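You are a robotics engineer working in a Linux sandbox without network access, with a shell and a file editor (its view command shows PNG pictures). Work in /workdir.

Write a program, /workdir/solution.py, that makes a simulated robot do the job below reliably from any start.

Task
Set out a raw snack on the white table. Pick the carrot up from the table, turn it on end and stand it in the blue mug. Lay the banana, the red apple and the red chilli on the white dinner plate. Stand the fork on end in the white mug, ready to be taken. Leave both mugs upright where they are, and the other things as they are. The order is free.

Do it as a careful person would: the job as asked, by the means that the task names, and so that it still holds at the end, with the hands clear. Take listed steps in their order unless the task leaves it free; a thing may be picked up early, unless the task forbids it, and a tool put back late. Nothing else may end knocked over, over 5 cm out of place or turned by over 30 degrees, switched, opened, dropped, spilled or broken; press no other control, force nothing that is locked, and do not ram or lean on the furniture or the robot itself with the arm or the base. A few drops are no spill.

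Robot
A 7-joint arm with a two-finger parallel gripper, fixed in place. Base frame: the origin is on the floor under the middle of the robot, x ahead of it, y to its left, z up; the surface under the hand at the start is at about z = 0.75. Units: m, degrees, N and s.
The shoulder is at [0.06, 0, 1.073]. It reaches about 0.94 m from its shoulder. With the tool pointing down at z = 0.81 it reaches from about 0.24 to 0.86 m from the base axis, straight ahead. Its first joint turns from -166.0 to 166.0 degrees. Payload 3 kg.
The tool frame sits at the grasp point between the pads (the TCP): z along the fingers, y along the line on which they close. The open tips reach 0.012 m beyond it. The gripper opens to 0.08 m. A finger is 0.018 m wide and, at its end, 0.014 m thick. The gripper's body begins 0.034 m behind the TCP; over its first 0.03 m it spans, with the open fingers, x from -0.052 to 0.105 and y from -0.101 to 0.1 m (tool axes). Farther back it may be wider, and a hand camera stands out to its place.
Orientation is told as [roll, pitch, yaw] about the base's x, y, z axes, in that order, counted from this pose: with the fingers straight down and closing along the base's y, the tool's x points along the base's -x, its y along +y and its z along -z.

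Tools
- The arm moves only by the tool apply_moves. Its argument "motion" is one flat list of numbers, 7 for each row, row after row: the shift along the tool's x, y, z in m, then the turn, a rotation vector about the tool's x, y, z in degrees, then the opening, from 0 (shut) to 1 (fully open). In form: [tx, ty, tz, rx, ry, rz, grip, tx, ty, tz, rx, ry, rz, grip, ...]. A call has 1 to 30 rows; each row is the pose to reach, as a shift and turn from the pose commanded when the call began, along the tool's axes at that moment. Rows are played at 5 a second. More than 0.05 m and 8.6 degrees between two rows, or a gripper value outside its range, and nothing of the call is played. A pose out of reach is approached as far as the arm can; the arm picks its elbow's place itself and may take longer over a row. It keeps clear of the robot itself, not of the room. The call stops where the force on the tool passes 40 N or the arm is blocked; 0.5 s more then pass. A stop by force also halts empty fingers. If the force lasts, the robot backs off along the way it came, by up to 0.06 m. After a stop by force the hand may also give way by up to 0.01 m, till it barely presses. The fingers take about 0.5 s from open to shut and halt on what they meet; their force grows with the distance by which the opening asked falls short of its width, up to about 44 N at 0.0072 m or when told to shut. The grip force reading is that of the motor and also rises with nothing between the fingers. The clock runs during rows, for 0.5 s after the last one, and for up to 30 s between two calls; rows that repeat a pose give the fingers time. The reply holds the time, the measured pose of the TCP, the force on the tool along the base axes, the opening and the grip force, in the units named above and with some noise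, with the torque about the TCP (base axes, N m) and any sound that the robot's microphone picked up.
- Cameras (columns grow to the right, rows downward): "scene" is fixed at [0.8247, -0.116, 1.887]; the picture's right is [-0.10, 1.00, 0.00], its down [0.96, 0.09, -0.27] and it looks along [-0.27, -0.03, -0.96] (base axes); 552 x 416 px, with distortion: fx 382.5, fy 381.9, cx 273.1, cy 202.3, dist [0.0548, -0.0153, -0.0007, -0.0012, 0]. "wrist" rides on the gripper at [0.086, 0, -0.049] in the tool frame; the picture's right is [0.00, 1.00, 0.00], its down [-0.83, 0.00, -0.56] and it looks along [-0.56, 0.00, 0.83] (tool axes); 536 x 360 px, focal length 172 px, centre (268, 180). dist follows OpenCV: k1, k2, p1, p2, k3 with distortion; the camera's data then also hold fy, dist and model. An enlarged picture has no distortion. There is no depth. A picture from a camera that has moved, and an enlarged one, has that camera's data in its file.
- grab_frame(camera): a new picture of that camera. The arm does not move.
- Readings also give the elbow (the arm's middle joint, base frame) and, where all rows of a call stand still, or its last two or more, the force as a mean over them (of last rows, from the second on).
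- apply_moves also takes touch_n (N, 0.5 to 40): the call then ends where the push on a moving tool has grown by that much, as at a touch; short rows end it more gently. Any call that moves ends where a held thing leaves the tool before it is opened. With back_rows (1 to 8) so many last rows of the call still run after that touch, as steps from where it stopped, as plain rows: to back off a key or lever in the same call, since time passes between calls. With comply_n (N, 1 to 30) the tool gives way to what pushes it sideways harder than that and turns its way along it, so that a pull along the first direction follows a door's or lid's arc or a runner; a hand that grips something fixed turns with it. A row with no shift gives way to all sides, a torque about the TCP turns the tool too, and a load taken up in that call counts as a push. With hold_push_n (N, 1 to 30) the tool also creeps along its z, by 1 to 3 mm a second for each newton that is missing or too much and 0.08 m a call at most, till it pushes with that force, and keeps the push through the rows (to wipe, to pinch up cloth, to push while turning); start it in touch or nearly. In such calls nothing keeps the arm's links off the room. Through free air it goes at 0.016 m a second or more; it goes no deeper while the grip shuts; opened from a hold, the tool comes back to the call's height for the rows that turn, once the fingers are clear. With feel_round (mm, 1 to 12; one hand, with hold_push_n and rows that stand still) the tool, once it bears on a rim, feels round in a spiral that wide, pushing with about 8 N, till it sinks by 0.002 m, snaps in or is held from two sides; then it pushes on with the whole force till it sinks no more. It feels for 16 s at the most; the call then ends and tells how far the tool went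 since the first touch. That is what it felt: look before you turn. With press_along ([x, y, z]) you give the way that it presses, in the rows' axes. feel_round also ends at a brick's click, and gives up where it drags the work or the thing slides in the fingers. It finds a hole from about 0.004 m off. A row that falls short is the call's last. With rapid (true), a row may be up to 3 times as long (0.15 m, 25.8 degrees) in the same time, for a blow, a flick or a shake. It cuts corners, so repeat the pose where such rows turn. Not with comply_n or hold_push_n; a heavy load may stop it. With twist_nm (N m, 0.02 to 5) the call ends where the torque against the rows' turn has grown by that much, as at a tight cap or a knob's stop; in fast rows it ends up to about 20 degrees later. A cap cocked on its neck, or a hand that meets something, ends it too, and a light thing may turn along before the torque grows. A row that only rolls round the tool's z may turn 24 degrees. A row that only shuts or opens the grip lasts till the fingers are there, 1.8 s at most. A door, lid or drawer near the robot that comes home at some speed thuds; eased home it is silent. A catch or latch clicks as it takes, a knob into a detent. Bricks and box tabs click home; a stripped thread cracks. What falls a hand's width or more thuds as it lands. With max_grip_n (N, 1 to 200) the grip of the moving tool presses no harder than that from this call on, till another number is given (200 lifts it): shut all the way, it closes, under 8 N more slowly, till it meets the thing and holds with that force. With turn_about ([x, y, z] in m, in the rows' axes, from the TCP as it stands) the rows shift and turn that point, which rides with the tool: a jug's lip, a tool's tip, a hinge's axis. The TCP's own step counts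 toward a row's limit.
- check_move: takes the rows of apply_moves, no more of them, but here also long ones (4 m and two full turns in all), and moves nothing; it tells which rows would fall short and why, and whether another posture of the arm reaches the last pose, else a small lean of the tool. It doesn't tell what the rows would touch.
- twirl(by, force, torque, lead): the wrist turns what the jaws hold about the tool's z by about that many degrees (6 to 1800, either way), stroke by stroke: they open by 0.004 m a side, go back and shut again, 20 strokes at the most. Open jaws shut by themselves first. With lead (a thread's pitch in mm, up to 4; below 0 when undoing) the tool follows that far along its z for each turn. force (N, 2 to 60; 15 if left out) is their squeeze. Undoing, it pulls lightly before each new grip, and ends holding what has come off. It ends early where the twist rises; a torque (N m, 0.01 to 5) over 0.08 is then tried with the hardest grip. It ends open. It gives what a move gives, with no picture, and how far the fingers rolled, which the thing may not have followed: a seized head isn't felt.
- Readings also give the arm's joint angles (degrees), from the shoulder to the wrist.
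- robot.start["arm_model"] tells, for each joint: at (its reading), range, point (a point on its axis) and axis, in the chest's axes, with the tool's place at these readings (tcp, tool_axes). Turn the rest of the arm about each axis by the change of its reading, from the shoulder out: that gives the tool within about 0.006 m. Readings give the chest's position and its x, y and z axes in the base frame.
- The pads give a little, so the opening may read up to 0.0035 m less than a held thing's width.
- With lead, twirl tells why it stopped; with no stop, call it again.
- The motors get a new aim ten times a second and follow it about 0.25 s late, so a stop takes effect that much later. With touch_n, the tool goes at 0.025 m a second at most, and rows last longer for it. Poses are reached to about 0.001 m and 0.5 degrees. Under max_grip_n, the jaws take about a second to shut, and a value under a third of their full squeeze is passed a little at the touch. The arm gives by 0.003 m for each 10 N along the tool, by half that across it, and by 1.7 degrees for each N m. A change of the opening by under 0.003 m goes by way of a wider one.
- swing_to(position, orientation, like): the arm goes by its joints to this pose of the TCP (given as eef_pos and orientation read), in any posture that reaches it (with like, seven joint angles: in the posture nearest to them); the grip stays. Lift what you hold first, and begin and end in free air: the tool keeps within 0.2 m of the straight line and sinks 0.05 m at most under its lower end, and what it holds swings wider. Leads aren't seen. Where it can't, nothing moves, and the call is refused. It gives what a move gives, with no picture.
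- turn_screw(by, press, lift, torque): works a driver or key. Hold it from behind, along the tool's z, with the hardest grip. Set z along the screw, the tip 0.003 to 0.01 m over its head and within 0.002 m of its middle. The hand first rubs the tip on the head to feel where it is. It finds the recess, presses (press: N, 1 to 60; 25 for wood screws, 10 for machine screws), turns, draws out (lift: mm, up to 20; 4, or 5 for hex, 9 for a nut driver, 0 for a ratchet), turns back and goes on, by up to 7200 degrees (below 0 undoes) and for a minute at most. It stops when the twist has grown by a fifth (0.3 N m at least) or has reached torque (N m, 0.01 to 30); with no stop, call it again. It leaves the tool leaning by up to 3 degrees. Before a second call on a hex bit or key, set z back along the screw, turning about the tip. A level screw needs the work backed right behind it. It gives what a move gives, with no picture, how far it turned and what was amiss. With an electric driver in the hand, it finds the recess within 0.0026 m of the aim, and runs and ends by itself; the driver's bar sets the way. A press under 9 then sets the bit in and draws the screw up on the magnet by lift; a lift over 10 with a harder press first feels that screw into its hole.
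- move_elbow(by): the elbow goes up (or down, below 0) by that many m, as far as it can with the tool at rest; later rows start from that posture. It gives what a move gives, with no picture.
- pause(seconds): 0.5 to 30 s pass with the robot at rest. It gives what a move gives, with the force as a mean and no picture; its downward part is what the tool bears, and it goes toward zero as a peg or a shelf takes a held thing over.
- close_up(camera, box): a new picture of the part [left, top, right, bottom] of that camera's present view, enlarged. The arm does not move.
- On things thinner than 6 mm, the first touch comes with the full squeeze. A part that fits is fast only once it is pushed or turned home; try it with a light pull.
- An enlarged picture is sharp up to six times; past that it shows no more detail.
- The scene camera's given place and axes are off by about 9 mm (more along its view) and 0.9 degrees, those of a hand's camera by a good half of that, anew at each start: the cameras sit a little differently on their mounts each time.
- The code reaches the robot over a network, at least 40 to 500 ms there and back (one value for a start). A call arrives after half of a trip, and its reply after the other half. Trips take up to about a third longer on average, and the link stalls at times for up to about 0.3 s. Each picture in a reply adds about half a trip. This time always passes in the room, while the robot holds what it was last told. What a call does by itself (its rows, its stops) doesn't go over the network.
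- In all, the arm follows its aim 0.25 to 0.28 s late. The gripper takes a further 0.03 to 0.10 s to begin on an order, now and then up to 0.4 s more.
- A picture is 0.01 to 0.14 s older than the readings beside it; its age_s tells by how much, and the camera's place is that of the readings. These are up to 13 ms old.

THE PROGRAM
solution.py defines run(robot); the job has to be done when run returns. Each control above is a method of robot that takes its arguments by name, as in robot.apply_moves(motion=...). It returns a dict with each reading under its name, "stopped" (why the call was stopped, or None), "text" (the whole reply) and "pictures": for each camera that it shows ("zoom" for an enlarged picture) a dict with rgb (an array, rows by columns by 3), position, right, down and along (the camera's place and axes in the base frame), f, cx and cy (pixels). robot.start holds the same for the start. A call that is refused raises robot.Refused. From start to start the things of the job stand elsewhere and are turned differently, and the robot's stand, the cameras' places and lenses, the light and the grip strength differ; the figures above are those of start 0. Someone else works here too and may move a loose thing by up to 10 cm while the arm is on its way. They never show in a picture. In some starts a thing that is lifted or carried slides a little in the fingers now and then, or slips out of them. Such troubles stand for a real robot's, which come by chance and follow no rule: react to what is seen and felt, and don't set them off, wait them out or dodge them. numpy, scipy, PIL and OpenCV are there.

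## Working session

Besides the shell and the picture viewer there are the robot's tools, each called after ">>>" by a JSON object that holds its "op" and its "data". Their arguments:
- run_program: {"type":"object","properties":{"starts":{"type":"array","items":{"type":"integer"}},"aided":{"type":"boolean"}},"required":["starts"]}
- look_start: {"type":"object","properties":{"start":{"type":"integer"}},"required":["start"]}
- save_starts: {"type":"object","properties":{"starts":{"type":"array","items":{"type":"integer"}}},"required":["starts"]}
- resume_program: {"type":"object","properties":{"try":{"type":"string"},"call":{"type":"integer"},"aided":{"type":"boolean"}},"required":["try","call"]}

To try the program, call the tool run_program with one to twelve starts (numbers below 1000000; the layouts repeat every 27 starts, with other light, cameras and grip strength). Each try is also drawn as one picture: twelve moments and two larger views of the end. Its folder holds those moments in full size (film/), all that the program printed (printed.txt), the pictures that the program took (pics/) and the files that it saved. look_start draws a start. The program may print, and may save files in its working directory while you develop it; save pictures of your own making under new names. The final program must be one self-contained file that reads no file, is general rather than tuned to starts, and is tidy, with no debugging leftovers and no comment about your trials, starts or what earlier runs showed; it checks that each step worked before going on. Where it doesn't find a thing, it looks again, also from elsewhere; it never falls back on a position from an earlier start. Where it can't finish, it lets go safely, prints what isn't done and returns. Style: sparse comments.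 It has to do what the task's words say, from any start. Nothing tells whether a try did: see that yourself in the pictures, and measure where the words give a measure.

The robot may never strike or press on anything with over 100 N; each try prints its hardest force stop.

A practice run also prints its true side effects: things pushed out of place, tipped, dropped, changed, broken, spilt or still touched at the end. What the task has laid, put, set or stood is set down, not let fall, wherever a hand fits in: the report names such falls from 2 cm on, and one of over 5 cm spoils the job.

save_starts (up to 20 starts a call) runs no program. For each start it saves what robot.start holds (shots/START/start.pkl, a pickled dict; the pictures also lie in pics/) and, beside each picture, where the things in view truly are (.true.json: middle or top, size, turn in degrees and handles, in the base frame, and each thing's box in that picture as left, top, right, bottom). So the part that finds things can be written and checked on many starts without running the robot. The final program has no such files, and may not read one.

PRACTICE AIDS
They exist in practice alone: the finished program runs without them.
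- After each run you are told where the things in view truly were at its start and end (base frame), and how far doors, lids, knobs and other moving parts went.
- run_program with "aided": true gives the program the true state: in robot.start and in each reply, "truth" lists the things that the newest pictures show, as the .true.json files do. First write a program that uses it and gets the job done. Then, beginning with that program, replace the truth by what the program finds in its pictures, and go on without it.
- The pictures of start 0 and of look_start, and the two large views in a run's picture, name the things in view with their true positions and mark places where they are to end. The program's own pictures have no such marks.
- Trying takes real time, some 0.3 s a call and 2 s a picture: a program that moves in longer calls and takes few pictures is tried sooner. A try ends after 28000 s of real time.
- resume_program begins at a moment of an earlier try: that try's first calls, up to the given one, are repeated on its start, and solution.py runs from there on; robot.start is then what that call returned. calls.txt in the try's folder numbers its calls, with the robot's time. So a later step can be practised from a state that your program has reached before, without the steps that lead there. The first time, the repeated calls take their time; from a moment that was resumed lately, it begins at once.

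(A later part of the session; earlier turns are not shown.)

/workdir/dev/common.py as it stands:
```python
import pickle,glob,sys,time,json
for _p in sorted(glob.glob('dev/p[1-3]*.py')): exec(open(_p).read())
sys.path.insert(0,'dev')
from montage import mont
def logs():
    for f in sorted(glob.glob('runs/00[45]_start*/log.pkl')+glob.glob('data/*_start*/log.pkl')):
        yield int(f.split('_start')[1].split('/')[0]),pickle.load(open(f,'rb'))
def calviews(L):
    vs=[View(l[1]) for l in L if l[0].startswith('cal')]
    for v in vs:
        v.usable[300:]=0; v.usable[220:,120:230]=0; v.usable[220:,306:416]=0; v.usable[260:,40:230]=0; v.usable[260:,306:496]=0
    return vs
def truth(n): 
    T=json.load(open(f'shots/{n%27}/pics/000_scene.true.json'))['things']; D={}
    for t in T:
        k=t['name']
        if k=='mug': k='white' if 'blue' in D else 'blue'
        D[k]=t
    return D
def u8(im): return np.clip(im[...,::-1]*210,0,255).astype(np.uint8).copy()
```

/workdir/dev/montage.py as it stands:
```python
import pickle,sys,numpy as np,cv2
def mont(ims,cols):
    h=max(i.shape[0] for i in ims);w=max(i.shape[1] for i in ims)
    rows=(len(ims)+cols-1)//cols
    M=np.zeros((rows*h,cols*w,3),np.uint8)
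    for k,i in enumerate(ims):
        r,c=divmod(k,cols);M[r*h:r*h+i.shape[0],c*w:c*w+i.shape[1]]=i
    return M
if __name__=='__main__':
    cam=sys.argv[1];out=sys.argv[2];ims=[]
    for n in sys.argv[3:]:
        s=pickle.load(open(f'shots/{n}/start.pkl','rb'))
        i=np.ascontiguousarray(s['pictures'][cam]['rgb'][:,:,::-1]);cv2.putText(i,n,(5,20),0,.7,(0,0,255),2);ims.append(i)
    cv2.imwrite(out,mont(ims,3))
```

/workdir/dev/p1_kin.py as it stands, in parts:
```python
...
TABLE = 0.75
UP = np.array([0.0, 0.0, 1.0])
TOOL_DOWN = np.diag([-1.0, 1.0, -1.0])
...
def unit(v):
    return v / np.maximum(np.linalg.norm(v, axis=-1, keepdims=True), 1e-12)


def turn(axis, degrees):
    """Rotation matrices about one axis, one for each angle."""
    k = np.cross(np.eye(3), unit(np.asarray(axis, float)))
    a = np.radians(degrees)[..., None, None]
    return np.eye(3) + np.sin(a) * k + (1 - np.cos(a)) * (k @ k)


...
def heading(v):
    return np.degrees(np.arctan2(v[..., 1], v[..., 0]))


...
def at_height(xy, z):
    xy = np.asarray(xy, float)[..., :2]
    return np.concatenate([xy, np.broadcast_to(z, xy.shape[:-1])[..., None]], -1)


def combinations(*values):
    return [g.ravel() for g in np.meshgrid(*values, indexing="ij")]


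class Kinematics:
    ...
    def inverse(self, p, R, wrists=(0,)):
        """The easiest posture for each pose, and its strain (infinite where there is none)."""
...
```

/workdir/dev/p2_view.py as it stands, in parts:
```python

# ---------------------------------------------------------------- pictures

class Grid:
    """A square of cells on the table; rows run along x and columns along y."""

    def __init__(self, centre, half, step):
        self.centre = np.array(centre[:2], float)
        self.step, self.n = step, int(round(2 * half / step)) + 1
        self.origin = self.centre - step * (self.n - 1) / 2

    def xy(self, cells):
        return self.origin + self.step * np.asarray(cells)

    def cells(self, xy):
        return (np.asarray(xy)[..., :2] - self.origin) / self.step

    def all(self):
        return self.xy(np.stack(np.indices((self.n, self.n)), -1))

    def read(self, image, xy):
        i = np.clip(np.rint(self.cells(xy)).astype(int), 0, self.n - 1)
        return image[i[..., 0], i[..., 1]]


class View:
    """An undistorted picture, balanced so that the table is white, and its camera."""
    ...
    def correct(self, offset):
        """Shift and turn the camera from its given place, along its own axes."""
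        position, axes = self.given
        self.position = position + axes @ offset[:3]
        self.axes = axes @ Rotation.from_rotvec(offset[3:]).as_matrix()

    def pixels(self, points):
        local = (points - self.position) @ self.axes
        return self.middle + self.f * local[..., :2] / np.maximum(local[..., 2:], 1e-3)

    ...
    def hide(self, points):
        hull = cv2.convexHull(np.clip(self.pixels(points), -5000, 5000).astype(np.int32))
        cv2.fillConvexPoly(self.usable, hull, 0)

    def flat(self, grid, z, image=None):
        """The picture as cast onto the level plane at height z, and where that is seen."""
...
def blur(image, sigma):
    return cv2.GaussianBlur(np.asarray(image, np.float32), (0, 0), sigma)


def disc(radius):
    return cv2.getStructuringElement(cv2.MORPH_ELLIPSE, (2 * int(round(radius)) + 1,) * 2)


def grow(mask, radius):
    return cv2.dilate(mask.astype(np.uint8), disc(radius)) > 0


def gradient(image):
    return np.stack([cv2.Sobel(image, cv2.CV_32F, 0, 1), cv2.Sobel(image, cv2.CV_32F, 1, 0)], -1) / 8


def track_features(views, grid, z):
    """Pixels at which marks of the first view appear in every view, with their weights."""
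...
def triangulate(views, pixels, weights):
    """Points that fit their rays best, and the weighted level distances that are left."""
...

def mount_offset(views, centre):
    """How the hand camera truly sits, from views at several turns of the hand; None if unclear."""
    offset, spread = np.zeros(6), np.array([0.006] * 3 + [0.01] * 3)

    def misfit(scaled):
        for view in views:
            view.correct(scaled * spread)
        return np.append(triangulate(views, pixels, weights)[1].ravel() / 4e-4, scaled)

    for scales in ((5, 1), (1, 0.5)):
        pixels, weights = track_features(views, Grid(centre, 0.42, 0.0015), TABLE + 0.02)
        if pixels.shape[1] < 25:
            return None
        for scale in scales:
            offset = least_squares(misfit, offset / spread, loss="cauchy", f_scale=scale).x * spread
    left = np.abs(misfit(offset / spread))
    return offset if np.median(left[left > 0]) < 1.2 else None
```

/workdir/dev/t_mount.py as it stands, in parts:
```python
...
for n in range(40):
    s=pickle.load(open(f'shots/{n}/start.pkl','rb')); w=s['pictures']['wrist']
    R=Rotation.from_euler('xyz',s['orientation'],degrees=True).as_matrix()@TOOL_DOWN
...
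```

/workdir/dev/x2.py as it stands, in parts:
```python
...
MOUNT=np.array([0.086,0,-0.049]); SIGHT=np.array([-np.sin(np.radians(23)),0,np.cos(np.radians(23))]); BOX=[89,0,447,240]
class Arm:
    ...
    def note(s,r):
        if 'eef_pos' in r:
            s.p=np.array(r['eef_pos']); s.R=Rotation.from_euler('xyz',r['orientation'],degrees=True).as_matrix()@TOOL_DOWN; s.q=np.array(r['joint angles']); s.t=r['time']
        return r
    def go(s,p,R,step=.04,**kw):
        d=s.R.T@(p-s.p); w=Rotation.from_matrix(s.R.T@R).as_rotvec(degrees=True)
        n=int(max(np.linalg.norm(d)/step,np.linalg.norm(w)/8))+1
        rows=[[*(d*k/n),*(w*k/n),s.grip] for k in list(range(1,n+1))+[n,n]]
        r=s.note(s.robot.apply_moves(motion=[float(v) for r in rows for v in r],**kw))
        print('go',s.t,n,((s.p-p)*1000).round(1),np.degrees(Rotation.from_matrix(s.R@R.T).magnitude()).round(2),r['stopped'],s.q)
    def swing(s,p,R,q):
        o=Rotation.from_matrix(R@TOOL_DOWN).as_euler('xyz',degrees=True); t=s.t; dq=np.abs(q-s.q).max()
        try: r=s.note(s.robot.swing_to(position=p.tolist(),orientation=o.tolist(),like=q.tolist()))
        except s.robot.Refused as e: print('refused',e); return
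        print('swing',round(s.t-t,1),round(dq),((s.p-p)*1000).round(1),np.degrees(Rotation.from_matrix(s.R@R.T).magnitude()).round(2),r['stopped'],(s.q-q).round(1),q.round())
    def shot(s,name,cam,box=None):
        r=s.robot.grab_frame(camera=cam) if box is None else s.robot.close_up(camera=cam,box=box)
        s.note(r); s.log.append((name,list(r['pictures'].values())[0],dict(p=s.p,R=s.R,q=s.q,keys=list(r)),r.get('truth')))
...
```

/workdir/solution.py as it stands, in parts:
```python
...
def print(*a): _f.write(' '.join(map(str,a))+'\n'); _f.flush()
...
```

View /workdir/view/a.png

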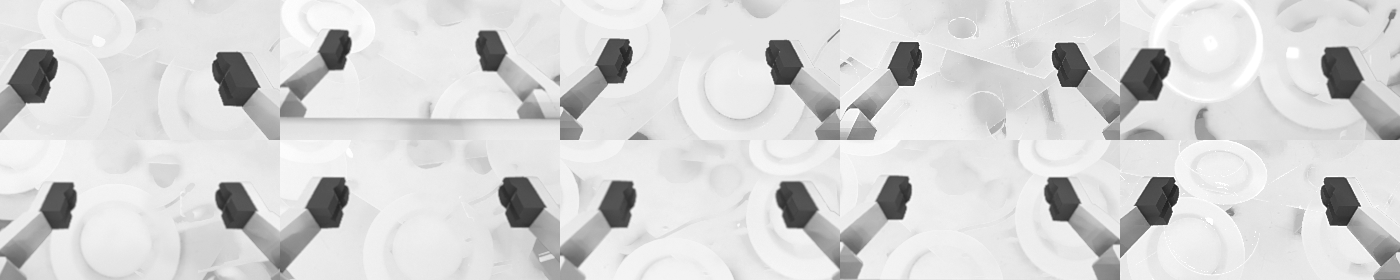

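```bash
cd /workdir; python3 - <<'E'
s=open('dev/p2_view.py').read()
i=s.index('def mount_offset')
s=s[:i]+'''def pad_pixels(views):
    """Middles of the two dark pads, which alone stay dark in every view; None if unclear."""
    brightest = np.max([v.rgb.mean(2) for v in views], 0)
    labels, count = ndimage.label(ndimage.binary_opening(brightest < 0.48, disc(3)))
    areas = np.bincount(labels.ravel())[1:]
    if count < 2:
        return None
    largest = np.argsort(-areas)[:2]
    middles = np.array(ndimage.center_of_mass(labels > 0, labels, largest + 1))[:, ::-1]
    alike = areas[largest[1]] > 0.7 * areas[largest[0]] and abs(middles[0, 1] - middles[1, 1]) < 10
    return middles[np.argsort(middles[:, 0])] if alike else None


def mount_offset(views, centre):
    """How the hand camera truly sits, from views at several turns of the open hand; None if unclear."""
    offset, spread = np.zeros(6), np.array([0.006] * 3 + [0.01] * 3)
    p, R = views[0].tool()
    pads, pads_seen = p + PADS @ R.T, pad_pixels(views)

    def misfit(scaled):
        for view in views:
            view.correct(scaled * spread)
        terms = [triangulate(views, pixels, weights)[1].ravel() / 4e-4, scaled]
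        if pads_seen is not None:
            terms += [(views[0].pixels(pads) - pads_seen).ravel()] * 30
        return np.concatenate(terms)

    for scales in ((8, 2), (1, 0.5)):
        pixels, weights = track_features(views, Grid(centre, 0.42, 0.0015), TABLE + 0.02)
        if pixels.shape[1] < 20:
            return None
        for scale in scales:
            offset = least_squares(misfit, offset / spread, loss="cauchy", f_scale=scale).x * spread
    left = np.abs(misfit(offset / spread))
    return offset if np.median(left[left > 0]) < 1.5 else None


def surface_points(views):
    """Points of edges and texture that all views agree on, by sweeping a level plane upward."""
    levels = TABLE + np.arange(-0.012, 0.23, 0.003)
    images = [np.sqrt(v.rgb + 0.03) for v in views]
    images = [blur(i, 0.8) - blur(i, 4) for i in images]
    first, size = views[0], images[0].shape[1::-1]
    corners = np.float32([[0, 0], [size[0], 0], size, [0, size[1]]]) / 2 + np.float32(size) / 4
    rays = first.rays(corners)
    costs = np.zeros((len(levels),) + images[0].shape[:2], np.float32)
    energy = np.ones((1, 3), np.float32)
    for cost, z in zip(costs, levels):
        spots = first.position + rays * (z - first.position[2]) / rays[:, 2:]
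        for view, image in zip(views[1:], images[1:]):
            warp = cv2.getPerspectiveTransform(corners, view.pixels(spots).astype(np.float32))
            other = cv2.warpPerspective(image, warp, size, flags=cv2.INTER_LINEAR | cv2.WARP_INVERSE_MAP)
            hidden = cv2.warpPerspective(view.usable, warp, size, flags=cv2.WARP_INVERSE_MAP) == 0
            other[hidden] = 0
            cost += cv2.transform((other - images[0]) ** 2, energy)
        cost[:] = blur(cost, 2.5)
    texture = blur(cv2.transform(images[0] ** 2, energy), 2.5) * (len(views) - 1)
    best, lowest = costs.argmin(0), costs.min(0)
    rival = np.where(np.abs(np.arange(len(levels))[:, None, None] - best) > 5, costs, 9).min(0)
    sharp = np.linalg.norm(gradient(blur(np.sqrt(first.rgb + 0.03), 0.8)), axis=-1).max(-1) > 0.005
    sure = sharp & (lowest < 0.3 * texture) & (lowest < 0.5 * rival) & ~grow(first.usable == 0, 5)
    sure &= cv2.dilate(np.where(sure, best, 0).astype(np.uint8), disc(1)) - best <= 2
    labels, _ = ndimage.label(sure)
    sure &= np.bincount(labels.ravel())[labels] >= 20
    rays = first.rays(np.argwhere(sure)[:, ::-1])
    return first.position + rays * ((levels[best[sure]] - first.position[2]) / rays[:, 2])[:, None]
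'''
s=s.replace('''    def pixels(self, points):''','''    def tool(self):
        """The tool's pose when this picture of the hand camera was taken."""
        position, axes = self.given
        R = axes @ CAMERA_AXES.T
        return position - R @ CAMERA_PLACE, R

    def pixels(self, points):''')
s=s.replace('''class Grid:''','''CAMERA_PLACE = np.array([0.0859, 0.0, -0.0486])
CAMERA_AXES = turn([0, 1, 0], -34.2) @ turn(UP, 90.0)
PADS = np.array([[0.0, -0.0452, 0.003], [0.0, 0.0452, 0.003]])


class Grid:''')
open('dev/p2_view.py','w').write(s)
E
cat >> dev/common.py <<'E'
def hide_fingers(v,w=.08):
    p,R=v.tool()
    for s in (-1,1):
        v.hide(p+np.array(combinations([-.012,.012],[s*(w/2-.004),s*(w/2+.02)],[.015,-.03])).T@R.T)
    return v
def scans(L,o):
    names=[l[0][:-2] for l in L if l[0].endswith('_0')]
    return {k:[hide_fingers(View(l[1],o)) for l in L if l[0][:-2]==k] for k in names}
E
sed -i '/^ims=\[\]/,$d' dev/t_cal.py; python3 dev/t_cal.py
cat > dev/t_st.py <<'E'
exec(open('dev/common.py').read())
offs=pickle.load(open('dev/offs.pkl','rb')); ims=[]
for n,L in logs():
    if n not in map(int,sys.argv[1:]): continue
    S=scans(L,offs[n]); T=truth(n)
    for k,vs in S.items():
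        if k[:3] not in ('ban','app') and k!=list(S)[-1]: continue
        t=time.time(); P=np.vstack([surface_points(vs[i:]+vs[:i]) for i in range(3)]); 
        g=Grid(np.mean([v.position+v.rays(np.array([268,180]))/abs(v.rays(np.array([268,180]))[2])*.36 for v in vs],0),.26,.002)
        H=np.full((g.n,g.n),-1.); c=np.rint(g.cells(P)).astype(int); ok=((c>=0)&(c<g.n)).all(1); np.maximum.at(H,tuple(c[ok].T),P[ok,2]-TABLE)
        im=cv2.applyColorMap(np.clip(H/.15*255,0,255).astype(np.uint8),cv2.COLORMAP_TURBO); im[H<-.5]=255
        ims+= [u8(vs[0].flat(g,.77)[0]),im]; print(n,k,round(time.time()-t,1))
cv2.imwrite('view/a.png',mont(ims,6))
E
python3 dev/t_st.py 0 2 10 20
```

```text
0 [ 1.3 -1.6 13. ] [ 0.39 -0.13 -0.77] 73 0.26 apple [ 0.  -1.3] 1.0
5 [ 2.4  0.2 -9. ] [-0.47  0.07 -0.41] 129 0.26 apple [ 0.3 -0.2] 0.9
10 [-1.  -1.4 -1.7] [ 0.21 -0.04 -0.56] 221 0.12 apple [0.1 0.5] 1.1
11 [-4.8 -3.2 -4.5] [ 0.68 -0.42 -0.2 ] 130 0.23 apple [ 0.1 -0.5] 1.0
12 [ 6.5 -1.4 10.9] [0.07 0.13 0.37] 196 0.15 apple [ 0.6 -0.6] 1.1
14 [-5.5 -1.6  2.4] [ 0.21  0.3  -0.14] 205 0.17 apple [ 0.  -0.6] 1.2
2 [-3.9  3.  10.2] [-0.21  0.35 -0.1 ] 75 0.27 apple [ 1.2 -0.4] 0.9
20 [-5.9 -1.3  3.7] [-0.27  0.47 -0.49] 71 0.32 apple [-1.3  0. ] 0.9
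23 [-1.3 -0.8 -2. ] [-0.26  0.32 -0.76] 125 0.21 apple [-0.6  0.8] 1.1
25 [4.5 2.4 4.7] [ 0.47  0.01 -0.21] 121 0.23 apple [0.4 0.1] 1.1
0 banana2 5.7
0 apple4 6.3
0 mug7 6.4
10 banana2 5.3
10 apple4 5.3
10 mug7 5.1
2 banana2 5.7
2 apple4 6.1
2 mug7 5.6
20 banana2 5.6
20 apple4 7.5
20 mug7 5.8
```

View /workdir/view/a.png

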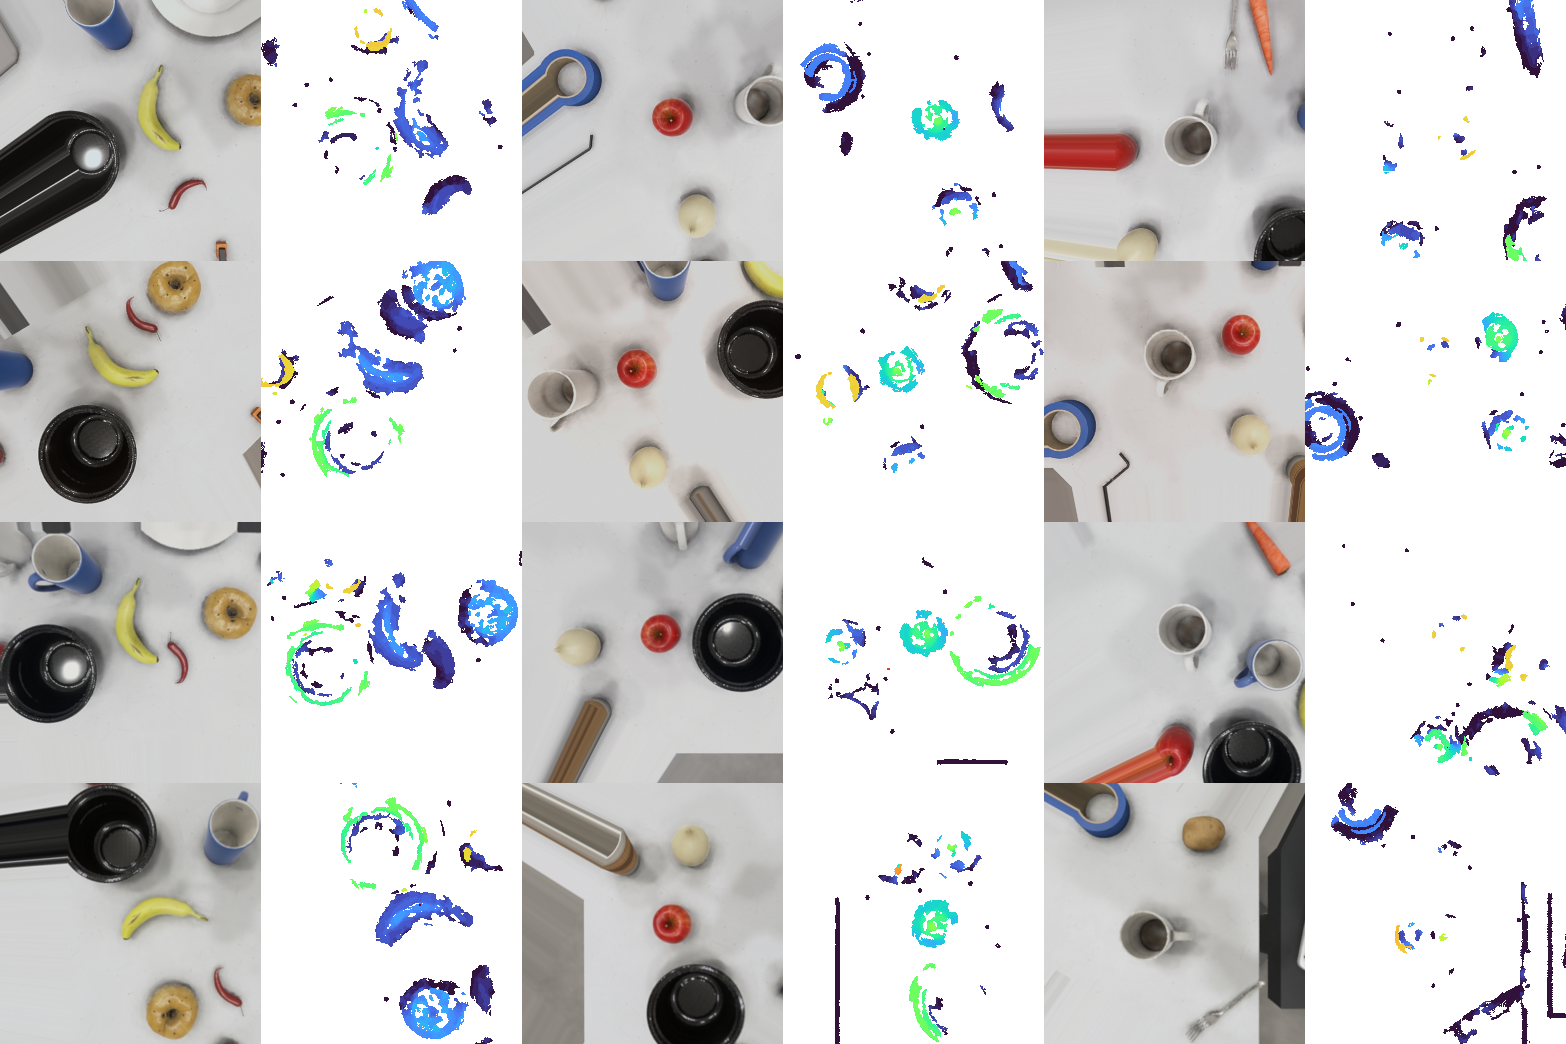

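```bash
cd /workdir; python3 - <<'E'
s=open('dev/p2_view.py').read()
open('dev/p2_view.py','w').write(s[:s.index('\n\ndef surface_points')])
E
cat > dev/t_crop.py <<'E'
exec(open('dev/common.py').read())
offs=pickle.load(open('dev/offs.pkl','rb')); ims=[]; im2=[]
for n,L in logs():
    S=scans(L,offs[n]); T=truth(n)
    vs=[S[k] for k in S if k.startswith('fork')][0]
    tiles=[View(l[1]) for l in L if l[0].startswith('tile')]
    g=Grid(T['fork']['centre'],.13,.001); row=[]
    sc=max(tiles,key=lambda v:v.flat(g,.76)[1].sum())
    for v in (vs[0],sc):
        f=u8(v.flat(g,.76)[0]); Mx=cv2.getRotationMatrix2D((130,130),90-T['fork']['yaw'],1); row.append(cv2.warpAffine(f,Mx,(261,261))[95:165])
    ims.append(np.vstack(row))
    g=Grid(T['white']['centre'],.08,.001); k=list(S)[-1]; sc=max(tiles,key=lambda v:v.flat(g,.76)[1].sum())
    im2.append(np.vstack([u8(v.flat(g,.845)[0]) for v in (S[k][0],sc)]))
A=mont(ims,5);B=mont(im2,10); cv2.imwrite('view/a.png',mont([A,B],1))
for n in (0,): print({k:v for k,v in truth(n).items() if k in('fork','chilli')})
print([t for n in (1,8,11,19,23,4) for t in truth(n).values() if t['name'] in('takeout bowl','raisin bagel','onion','masking tape')])
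E
python3 dev/t_crop.py
```

```text
{'chilli': {'name': 'chilli', 'centre': [0.906, 0.099, 0.759], 'size': [0.11, 0.037, 0.018], 'yaw': -60.0, 'tilt': 1, 'foot_top_z': [0.749, 0.769], 'box': [328, 350, 364, 372]}, 'fork': {'name': 'fork', 'centre': [0.376, -0.214, 0.761], 'size': [0.195, 0.025, 0.022], 'yaw': -4.0, 'tilt': 0, 'foot_top_z': [0.75, 0.772], 'handles': [[0.349, -0.212, 0.757]], 'box': [244, 145, 260, 200]}}
[{'name': 'raisin bagel', 'centre': [0.66, 0.293, 0.769], 'corners': [[0.643, 0.342, 0.765], [0.611, 0.269, 0.766], [0.681, 0.245, 0.771], [0.708, 0.313, 0.771]], 'top_z': 0.792, 'box': [265, 69, 299, 102]}, {'name': 'raisin bagel', 'centre': [0.66, 0.393, 0.769], 'corners': [[0.643, 0.442, 0.765], [0.611, 0.369, 0.766], [0.681, 0.345, 0.771], [0.708, 0.413, 0.771]], 'top_z': 0.792, 'box': [225, 93, 258, 124]}, {'name': 'takeout bowl', 'centre': [0.481, -0.108, 0.785], 'size': [0.171, 0.171, 0.07], 'yaw': -180.0, 'tilt': 0, 'foot_top_z': [0.75, 0.82], 'box': [226, 176, 286, 234]}, {'name': 'takeout bowl', 'centre': [0.769, 0.058, 0.785], 'size': [0.171, 0.171, 0.07], 'yaw': 0.0, 'tilt': 0, 'foot_top_z': [0.75, 0.82], 'box': [363, 169, 428, 234]}, {'name': 'masking tape', 'centre': [-0.16, -0.51, 0.762], 'size': [0.112, 0.112, 0.025], 'yaw': -90.0, 'tilt': 0, 'foot_top_z': [0.75, 0.775], 'box': [167, 80, 192, 114]}, {'name': 'onion', 'centre': [0.78, 0.05, 0.789], 'size': [0.074, 0.074, 0.078], 'yaw': 10.0, 'tilt': 0, 'foot_top_z': [0.75, 0.828], 'box': [350, 300, 379, 330]}]
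```

View /workdir/view/a.png

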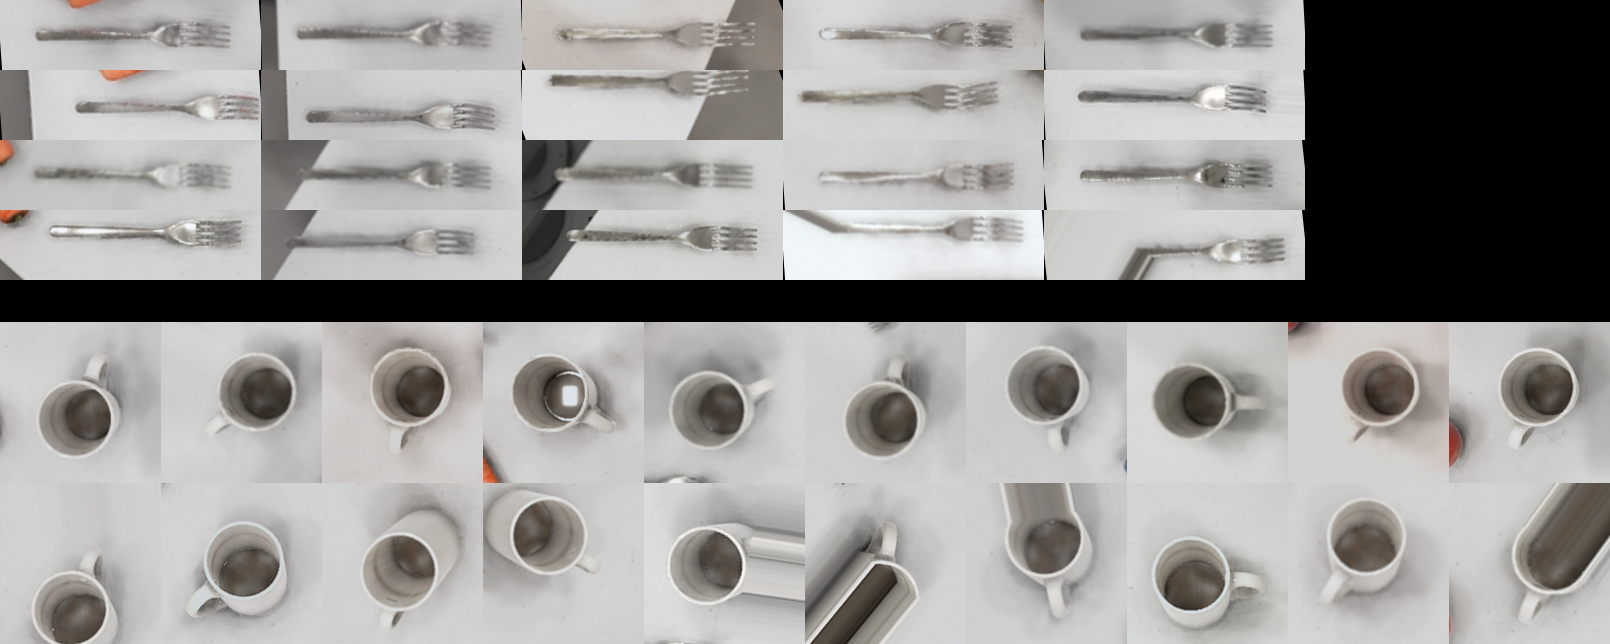

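```bash
cd /workdir; cat > dev/t_pole.py <<'E'
exec(open('dev/common.py').read())
ims=[]
for n in (0,3,7,9,12,17,24,26,5,11,18,21,23,13,6,27,30,34,36,39):
    s=pickle.load(open(f'shots/{n}/start.pkl','rb')); v=View(s['pictures']['scene']); g=Grid([0,0],.4,.0032)
    f,ok=v.flat(g,.74); f=u8(f**.6); f[~ok]=0
    for x in np.arange(-.3,.31,.1):
        for y in np.arange(-.3,.31,.1): cv2.circle(f,tuple(np.rint(g.cells(np.array([x,y]))[::-1]).astype(int)),1,(0,0,255),-1)
    cv2.putText(f,str(n),(5,20),0,.6,(0,255,0),2); ims.append(f)
cv2.imwrite('view/a.png',mont(ims[:18],6))
E
python3 dev/t_pole.py
```

```text
(no output)
```

View /workdir/view/a.png

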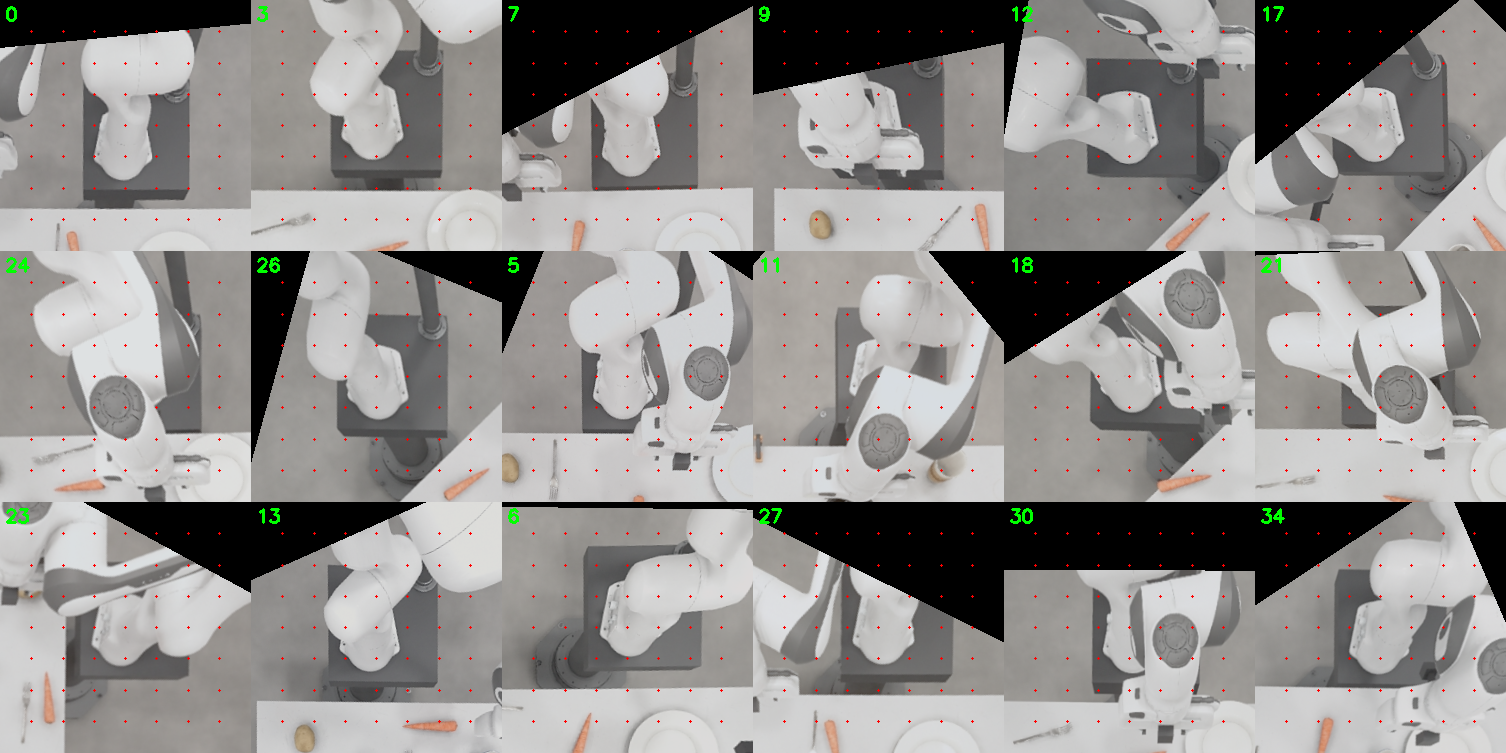

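```bash
cd /workdir; cat > dev/t_col.py <<'E'
exec(open('dev/common.py').read())
from collections import defaultdict
D=defaultdict(list)
for n in range(40):
    s=pickle.load(open(f'shots/{n}/start.pkl','rb'))
    for cam in ('scene','wrist'):
        v=View(s['pictures'][cam]); hsv=cv2.cvtColor(v.rgb.astype(np.float32),cv2.COLOR_RGB2HSV); seen=0
        for t in json.load(open(f'shots/{n}/pics/000_{cam}.true.json'))['things']:
            if 'box' not in t: continue
            a,b,c,d=t['box']; h=hsv[b:d,a:c]; m=h[...,1]>(.15 if t['name']=='onion' else .3)
            m=ndimage.binary_erosion(m)
            if m.sum()<25: continue
            x=h[m]; x[:,0]=(x[:,0]+60)%360-60
            D[t['name']].append(np.r_[np.percentile(x[:,0],[10,50,90]),np.median(x[:,1:],0)])
for k,v in D.items():
    v=np.array(v); print(k,len(v)); 
    for q in (5,50,95): print('   ',np.percentile(v,q,axis=0).round(2))
E
python3 dev/t_col.py
```

```text
carrot 79
    [12.98 15.62 16.49  0.53  0.97]
    [15.1  17.   18.01  0.6   1.01]
    [16.59 18.25 20.67  0.64  1.05]
banana 80
    [52.41 55.5  57.72  0.45  0.92]
    [55.2  57.06 58.34  0.47  0.97]
    [56.24 57.71 60.03  0.49  0.99]
apple 77
    [-0.63  2.17  8.21  0.65  0.66]
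    [ 2.    5.52 11.89  0.69  0.76]
    [ 4.24  7.85 13.31  0.71  0.83]
chilli 59
    [-3.53 -2.11 -1.22  0.46  0.51]
    [1.1  2.16 3.35 0.53 0.63]
    [3.15 4.26 6.52 0.59 0.69]
potato 22
    [32.47 33.55 34.58  0.41  0.69]
    [34.   35.15 36.17  0.46  0.75]
    [34.93 36.44 37.79  0.48  0.81]
mug 72
    [210.91 219.37 221.31   0.36   0.47]
    [221.74 223.01 224.9    0.48   0.56]
    [224.4  225.19 227.26   0.65   0.74]
dinner plate 7
    [31.83 32.83 33.59  0.45  0.51]
    [32.94 34.   34.97  0.47  0.53]
    [34.21 35.18 36.01  0.51  0.6 ]
raisin bagel 6
    [35.05 37.59 39.    0.46  0.81]
    [37.07 38.82 40.39  0.51  0.85]
    [38.46 40.18 41.42  0.54  0.87]
onion 4
    [39.2  45.1  46.69  0.2   0.92]
    [43.55 45.28 47.63  0.21  0.93]
    [44.21 46.67 48.77  0.22  0.94]
takeout bowl 4
    [15.61 21.08 27.64  0.37  0.05]
    [1.1969e+02 1.2680e+02 1.3304e+02 4.9000e-01 7.0000e-02]
    [2.2333e+02 2.3026e+02 2.3893e+02 5.8000e-01 7.0000e-02]
masking tape 3
    [220.28 221.21 222.34   0.46   0.56]
    [222.48 223.48 224.57   0.47   0.73]
    [223.06 223.88 225.21   0.54   0.8 ]
fork 1
    [16.98 18.1  18.94  0.54  1.04]
    [16.98 18.1  18.94  0.54  1.04]
    [16.98 18.1  18.94  0.54  1.04]
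```

```bash
cd /workdir; (cat dev/p1_kin.py; echo "_f=open('dbg.txt','w')
def print(*a): _f.write(' '.join(map(str,a))+'\n'); _f.flush()"; sed '/^def run/,$d' dev/x2.py; cat <<'E'
def run(robot):
    a=Arm(robot); T={t['name']:t for t in robot.start['truth']}
    def view(name,target,az,el,dist,box):
        d=turn(UP,float(az))@np.array([np.cos(np.radians(el)),0,-np.sin(np.radians(el))])
        R=turn(UP,float(az))@turn([0,1,0],-(90.-el-34.2))@TOOL_DOWN
        p=np.array(target)-d*dist-R@MOUNT
        q,c=a.kin.inverse((p+[0,0,.15])[None],R[None],(0,90,-90)); a.swing(p+[0,0,.15],R,q[0]); a.go(p,R); a.shot(name,'wrist',box); a.go(p+[0,0,.15],R)
    f=T['fork']; view('fork',f['centre'],f['yaw']+90,28,.22,[168,113,368,247])
    f=T['carrot']; view('carrot',f['centre'],f['yaw']-90,35,.22,[168,113,368,247])
    c=np.array(T['dinner plate']['centre']); R=turn(UP,heading(c)+90)@TOOL_DOWN; a.grip=0; out=unit(at_height(c,0))
    q,_=a.kin.inverse((c+[0,0,.25])[None],R[None]); a.swing(c+[0,0,.25],R,q[0])
    for r in (0,.04,.06,.075,.09,.105,.19):
        p=at_height(c+out*r,.795); a.go(p,R); a.go(p,R)
        rows=[[0,0,.0015*k,0,0,0,0] for k in range(1,31)]
        x=a.note(robot.apply_moves(motion=[float(v) for r_ in rows for v in r_],touch_n=1.5)); print('touch',r,a.p-[0,0,.762],x['force'],x['stopped'],x['grip_width'],x['grasp_force']); a.go(p,R)
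    print(x['text'])
    a.go(p+[0,0,.2],R)
    pickle.dump(a.log,open('log.pkl','wb'))
E
) > solution.py
```

```text
(no output)
```

>>> {"op": "run_program", "data": {"starts": [15], "aided": true}}

```text
start 15: the program ran to its end; ended at 81 s after 38 calls; force stops 0; side effects: none; picture: runs/006_start15/film.png
truly, at the start (base frame, m): carrot middle [0.364, 0.183, 0.766], turned 146.0 degrees; mug middle [0.528, 0.185, 0.797], turned 133.0 degrees; banana middle [0.745, 0.242, 0.766]; dinner plate middle [0.377, 0.468, 0.762], turned 85.0 degrees; apple middle [0.632, -0.057, 0.783], turned 87.0 degrees; chilli middle [0.907, 0.263, 0.759], turned -17.0 degrees; fork middle [0.435, -0.097, 0.761], turned 61.0 degrees; mug middle [0.597, -0.226, 0.797], turned 82.0 degrees
truly, at the end (base frame, m): carrot middle [0.364, 0.183, 0.766], turned 146.0 degrees; mug middle [0.528, 0.185, 0.797], turned 133.0 degrees; banana middle [0.745, 0.242, 0.766]; dinner plate middle [0.377, 0.468, 0.762], turned 85.0 degrees; apple middle [0.632, -0.057, 0.783], turned 87.0 degrees; chilli middle [0.907, 0.263, 0.759], turned -17.0 degrees; fork middle [0.435, -0.097, 0.761], turned 61.0 degrees; mug middle [0.597, -0.226, 0.797], turned 82.0 degrees; potato middle [0.599, 0.559, 0.776], turned 70.0 degrees; wide usb plug middle [0.546, 0.688, 0.753], turned -140.0 degrees; cross screwdriver middle [0.61, 0.86, 0.765], turned 8.0 degrees; raisin bagel middle [0.71, 0.443, 0.769]; long usb cable middle [0.838, 0.77, 0.752]
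```

```bash
cd /workdir; grep -v '^go' runs/006_start15/dbg.txt | cut -c1-250 | head -24; cat > dev/t_side.py <<'E'
exec(open('dev/common.py').read())
L=pickle.load(open('runs/006_start15/log.pkl','rb')); T=truth(15); ims=[]
for name,pic,_,_ in L:
    v=View(pic); t=T[name]; d=turn(UP,t['yaw'])@[1,0,0]
    s,z=np.meshgrid(np.arange(-.12,.12,.0003),np.arange(.79,.735,-.0003)); P=at_height(t['centre'][:2]+s[...,None]*d[:2],z); px=v.pixels(P).astype(np.float32)
    im=u8(cv2.remap(v.rgb,px[...,0],px[...,1],1))
    for zz in (.75,.76,.77,.78): im[int((.79-zz)/.0003),::6]=(0,0,255)
    for ss in np.arange(-.1,.101,.02): im[::6,int((ss+.12)/.0003)]=(255,0,0)
    ims.append(im)
H=pickle.load(open('runs/003_start0/log.pkl','rb')); hs=[]
for name,pic,r,_ in H[:2]:
    v=View(pic); R=Rotation.from_euler('xyz',r['orientation'],degrees=True).as_matrix()@TOOL_DOWN; k=1 if name=='h1' else 0
    s,z=np.meshgrid(np.arange(-.15,.15,.0005),np.arange(-.2,.04,.0005)); P=r['eef_pos']+s[...,None]*R[:,k]+z[...,None]*R[:,2]; px=v.pixels(P).astype(np.float32)
    im=u8(cv2.remap(v.rgb,px[...,0],px[...,1],1)); im[::40,::4]=(0,0,255); im[::4,20::40]=(255,0,0); hs.append(im)
cv2.imwrite('view/a.png',mont([np.hstack(ims),np.hstack(hs)],1)[np.r_[0:190,480:960]])
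E
python3 dev/t_side.py
```

```text
swing 6.6 239 [-0.1 -0.2  0.2] 0.14 None [ 1.4 -0.  -1.4  0.   0.1  0.1 -0.2] [ -20.    9.    1.  114.    4.   85. -172.]
 -1.716e+02]
refused it found no way there; nothing moved
swing 4.1 104 [ 0.5  0.3 -0.5] 0.05 None [-1.   0.1  0.9 -0.  -0.1 -0.1  0.1] [ 56.   7.   0. 119.  -0.  54. -85.]
 -8.550e+01]
 -8.550e+01]
touch 0 [0.3766 0.4686 0.0062] [-0.1, 0.6, -0.2] stopped in row 20: the force on the tool changed by as much as was asked; the commanded pose now lies on the row's line, as far along as the tool got 0.0001 17.4
touch 0.04 [0.4013 0.498  0.0066] [0.6, 0.1, -0.5] stopped in row 20: the force on the tool changed by as much as was asked; the commanded pose now lies on the row's line, as far along as the tool got 0.0001 17.3
touch 0.06 [0.4131 0.5146 0.0064] [-0.5, 0.1, 0.2] stopped in row 20: the force on the tool changed by as much as was asked; the commanded pose now lies on the row's line, as far along as the tool got 0.0001 17.4
touch 0.075 [0.4236 0.5266 0.0154] [-1.4, -0.2, 0.3] stopped in row 13: the force on the tool changed by as much as was asked; the commanded pose now lies on the row's line, as far along as the tool got 0.0001 17.2
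touch 0.09 [0.4338 0.5392 0.0214] [-0.7, -0.5, 0.5] stopped in row 11: the force on the tool changed by as much as was asked; the commanded pose now lies on the row's line, as far along as the tool got 0.0001 17.2
touch 0.105 [0.4433 0.5499 0.0235] [0.3, -0.9, 0.9] stopped in row 9: the force on the tool changed by as much as was asked; the commanded pose now lies on the row's line, as far along as the tool got 0.0001 17.1
touch 0.19 [4.966e-01 6.153e-01 5.000e-04] [-1.4, -0.2, 0.3] stopped in row 24: the force on the tool changed by as much as was asked; the commanded pose now lies on the row's line, as far along as the tool got 0.0001 17.7
time: 77.0
eef_pos: [0.4966, 0.6153, 0.7625]
orientation: [-0.4, -0.1, 141.3]
force: [-1.4, -0.2, 0.3]
ft_torque: [-0.01, -0.02, -0.01]
grip_width: 0.0001
grasp_force: 17.7
joint angles: [52.2, 61.6, 3.5, 68.2, -3.9, 49.9, -84.9]
elbow: [0.2478, 0.2566, 1.151]
joints allow a turn about the tool's z of: [220.0, -140.0]
chest position: [-0.0001, -0.0002, 1.0728]
```

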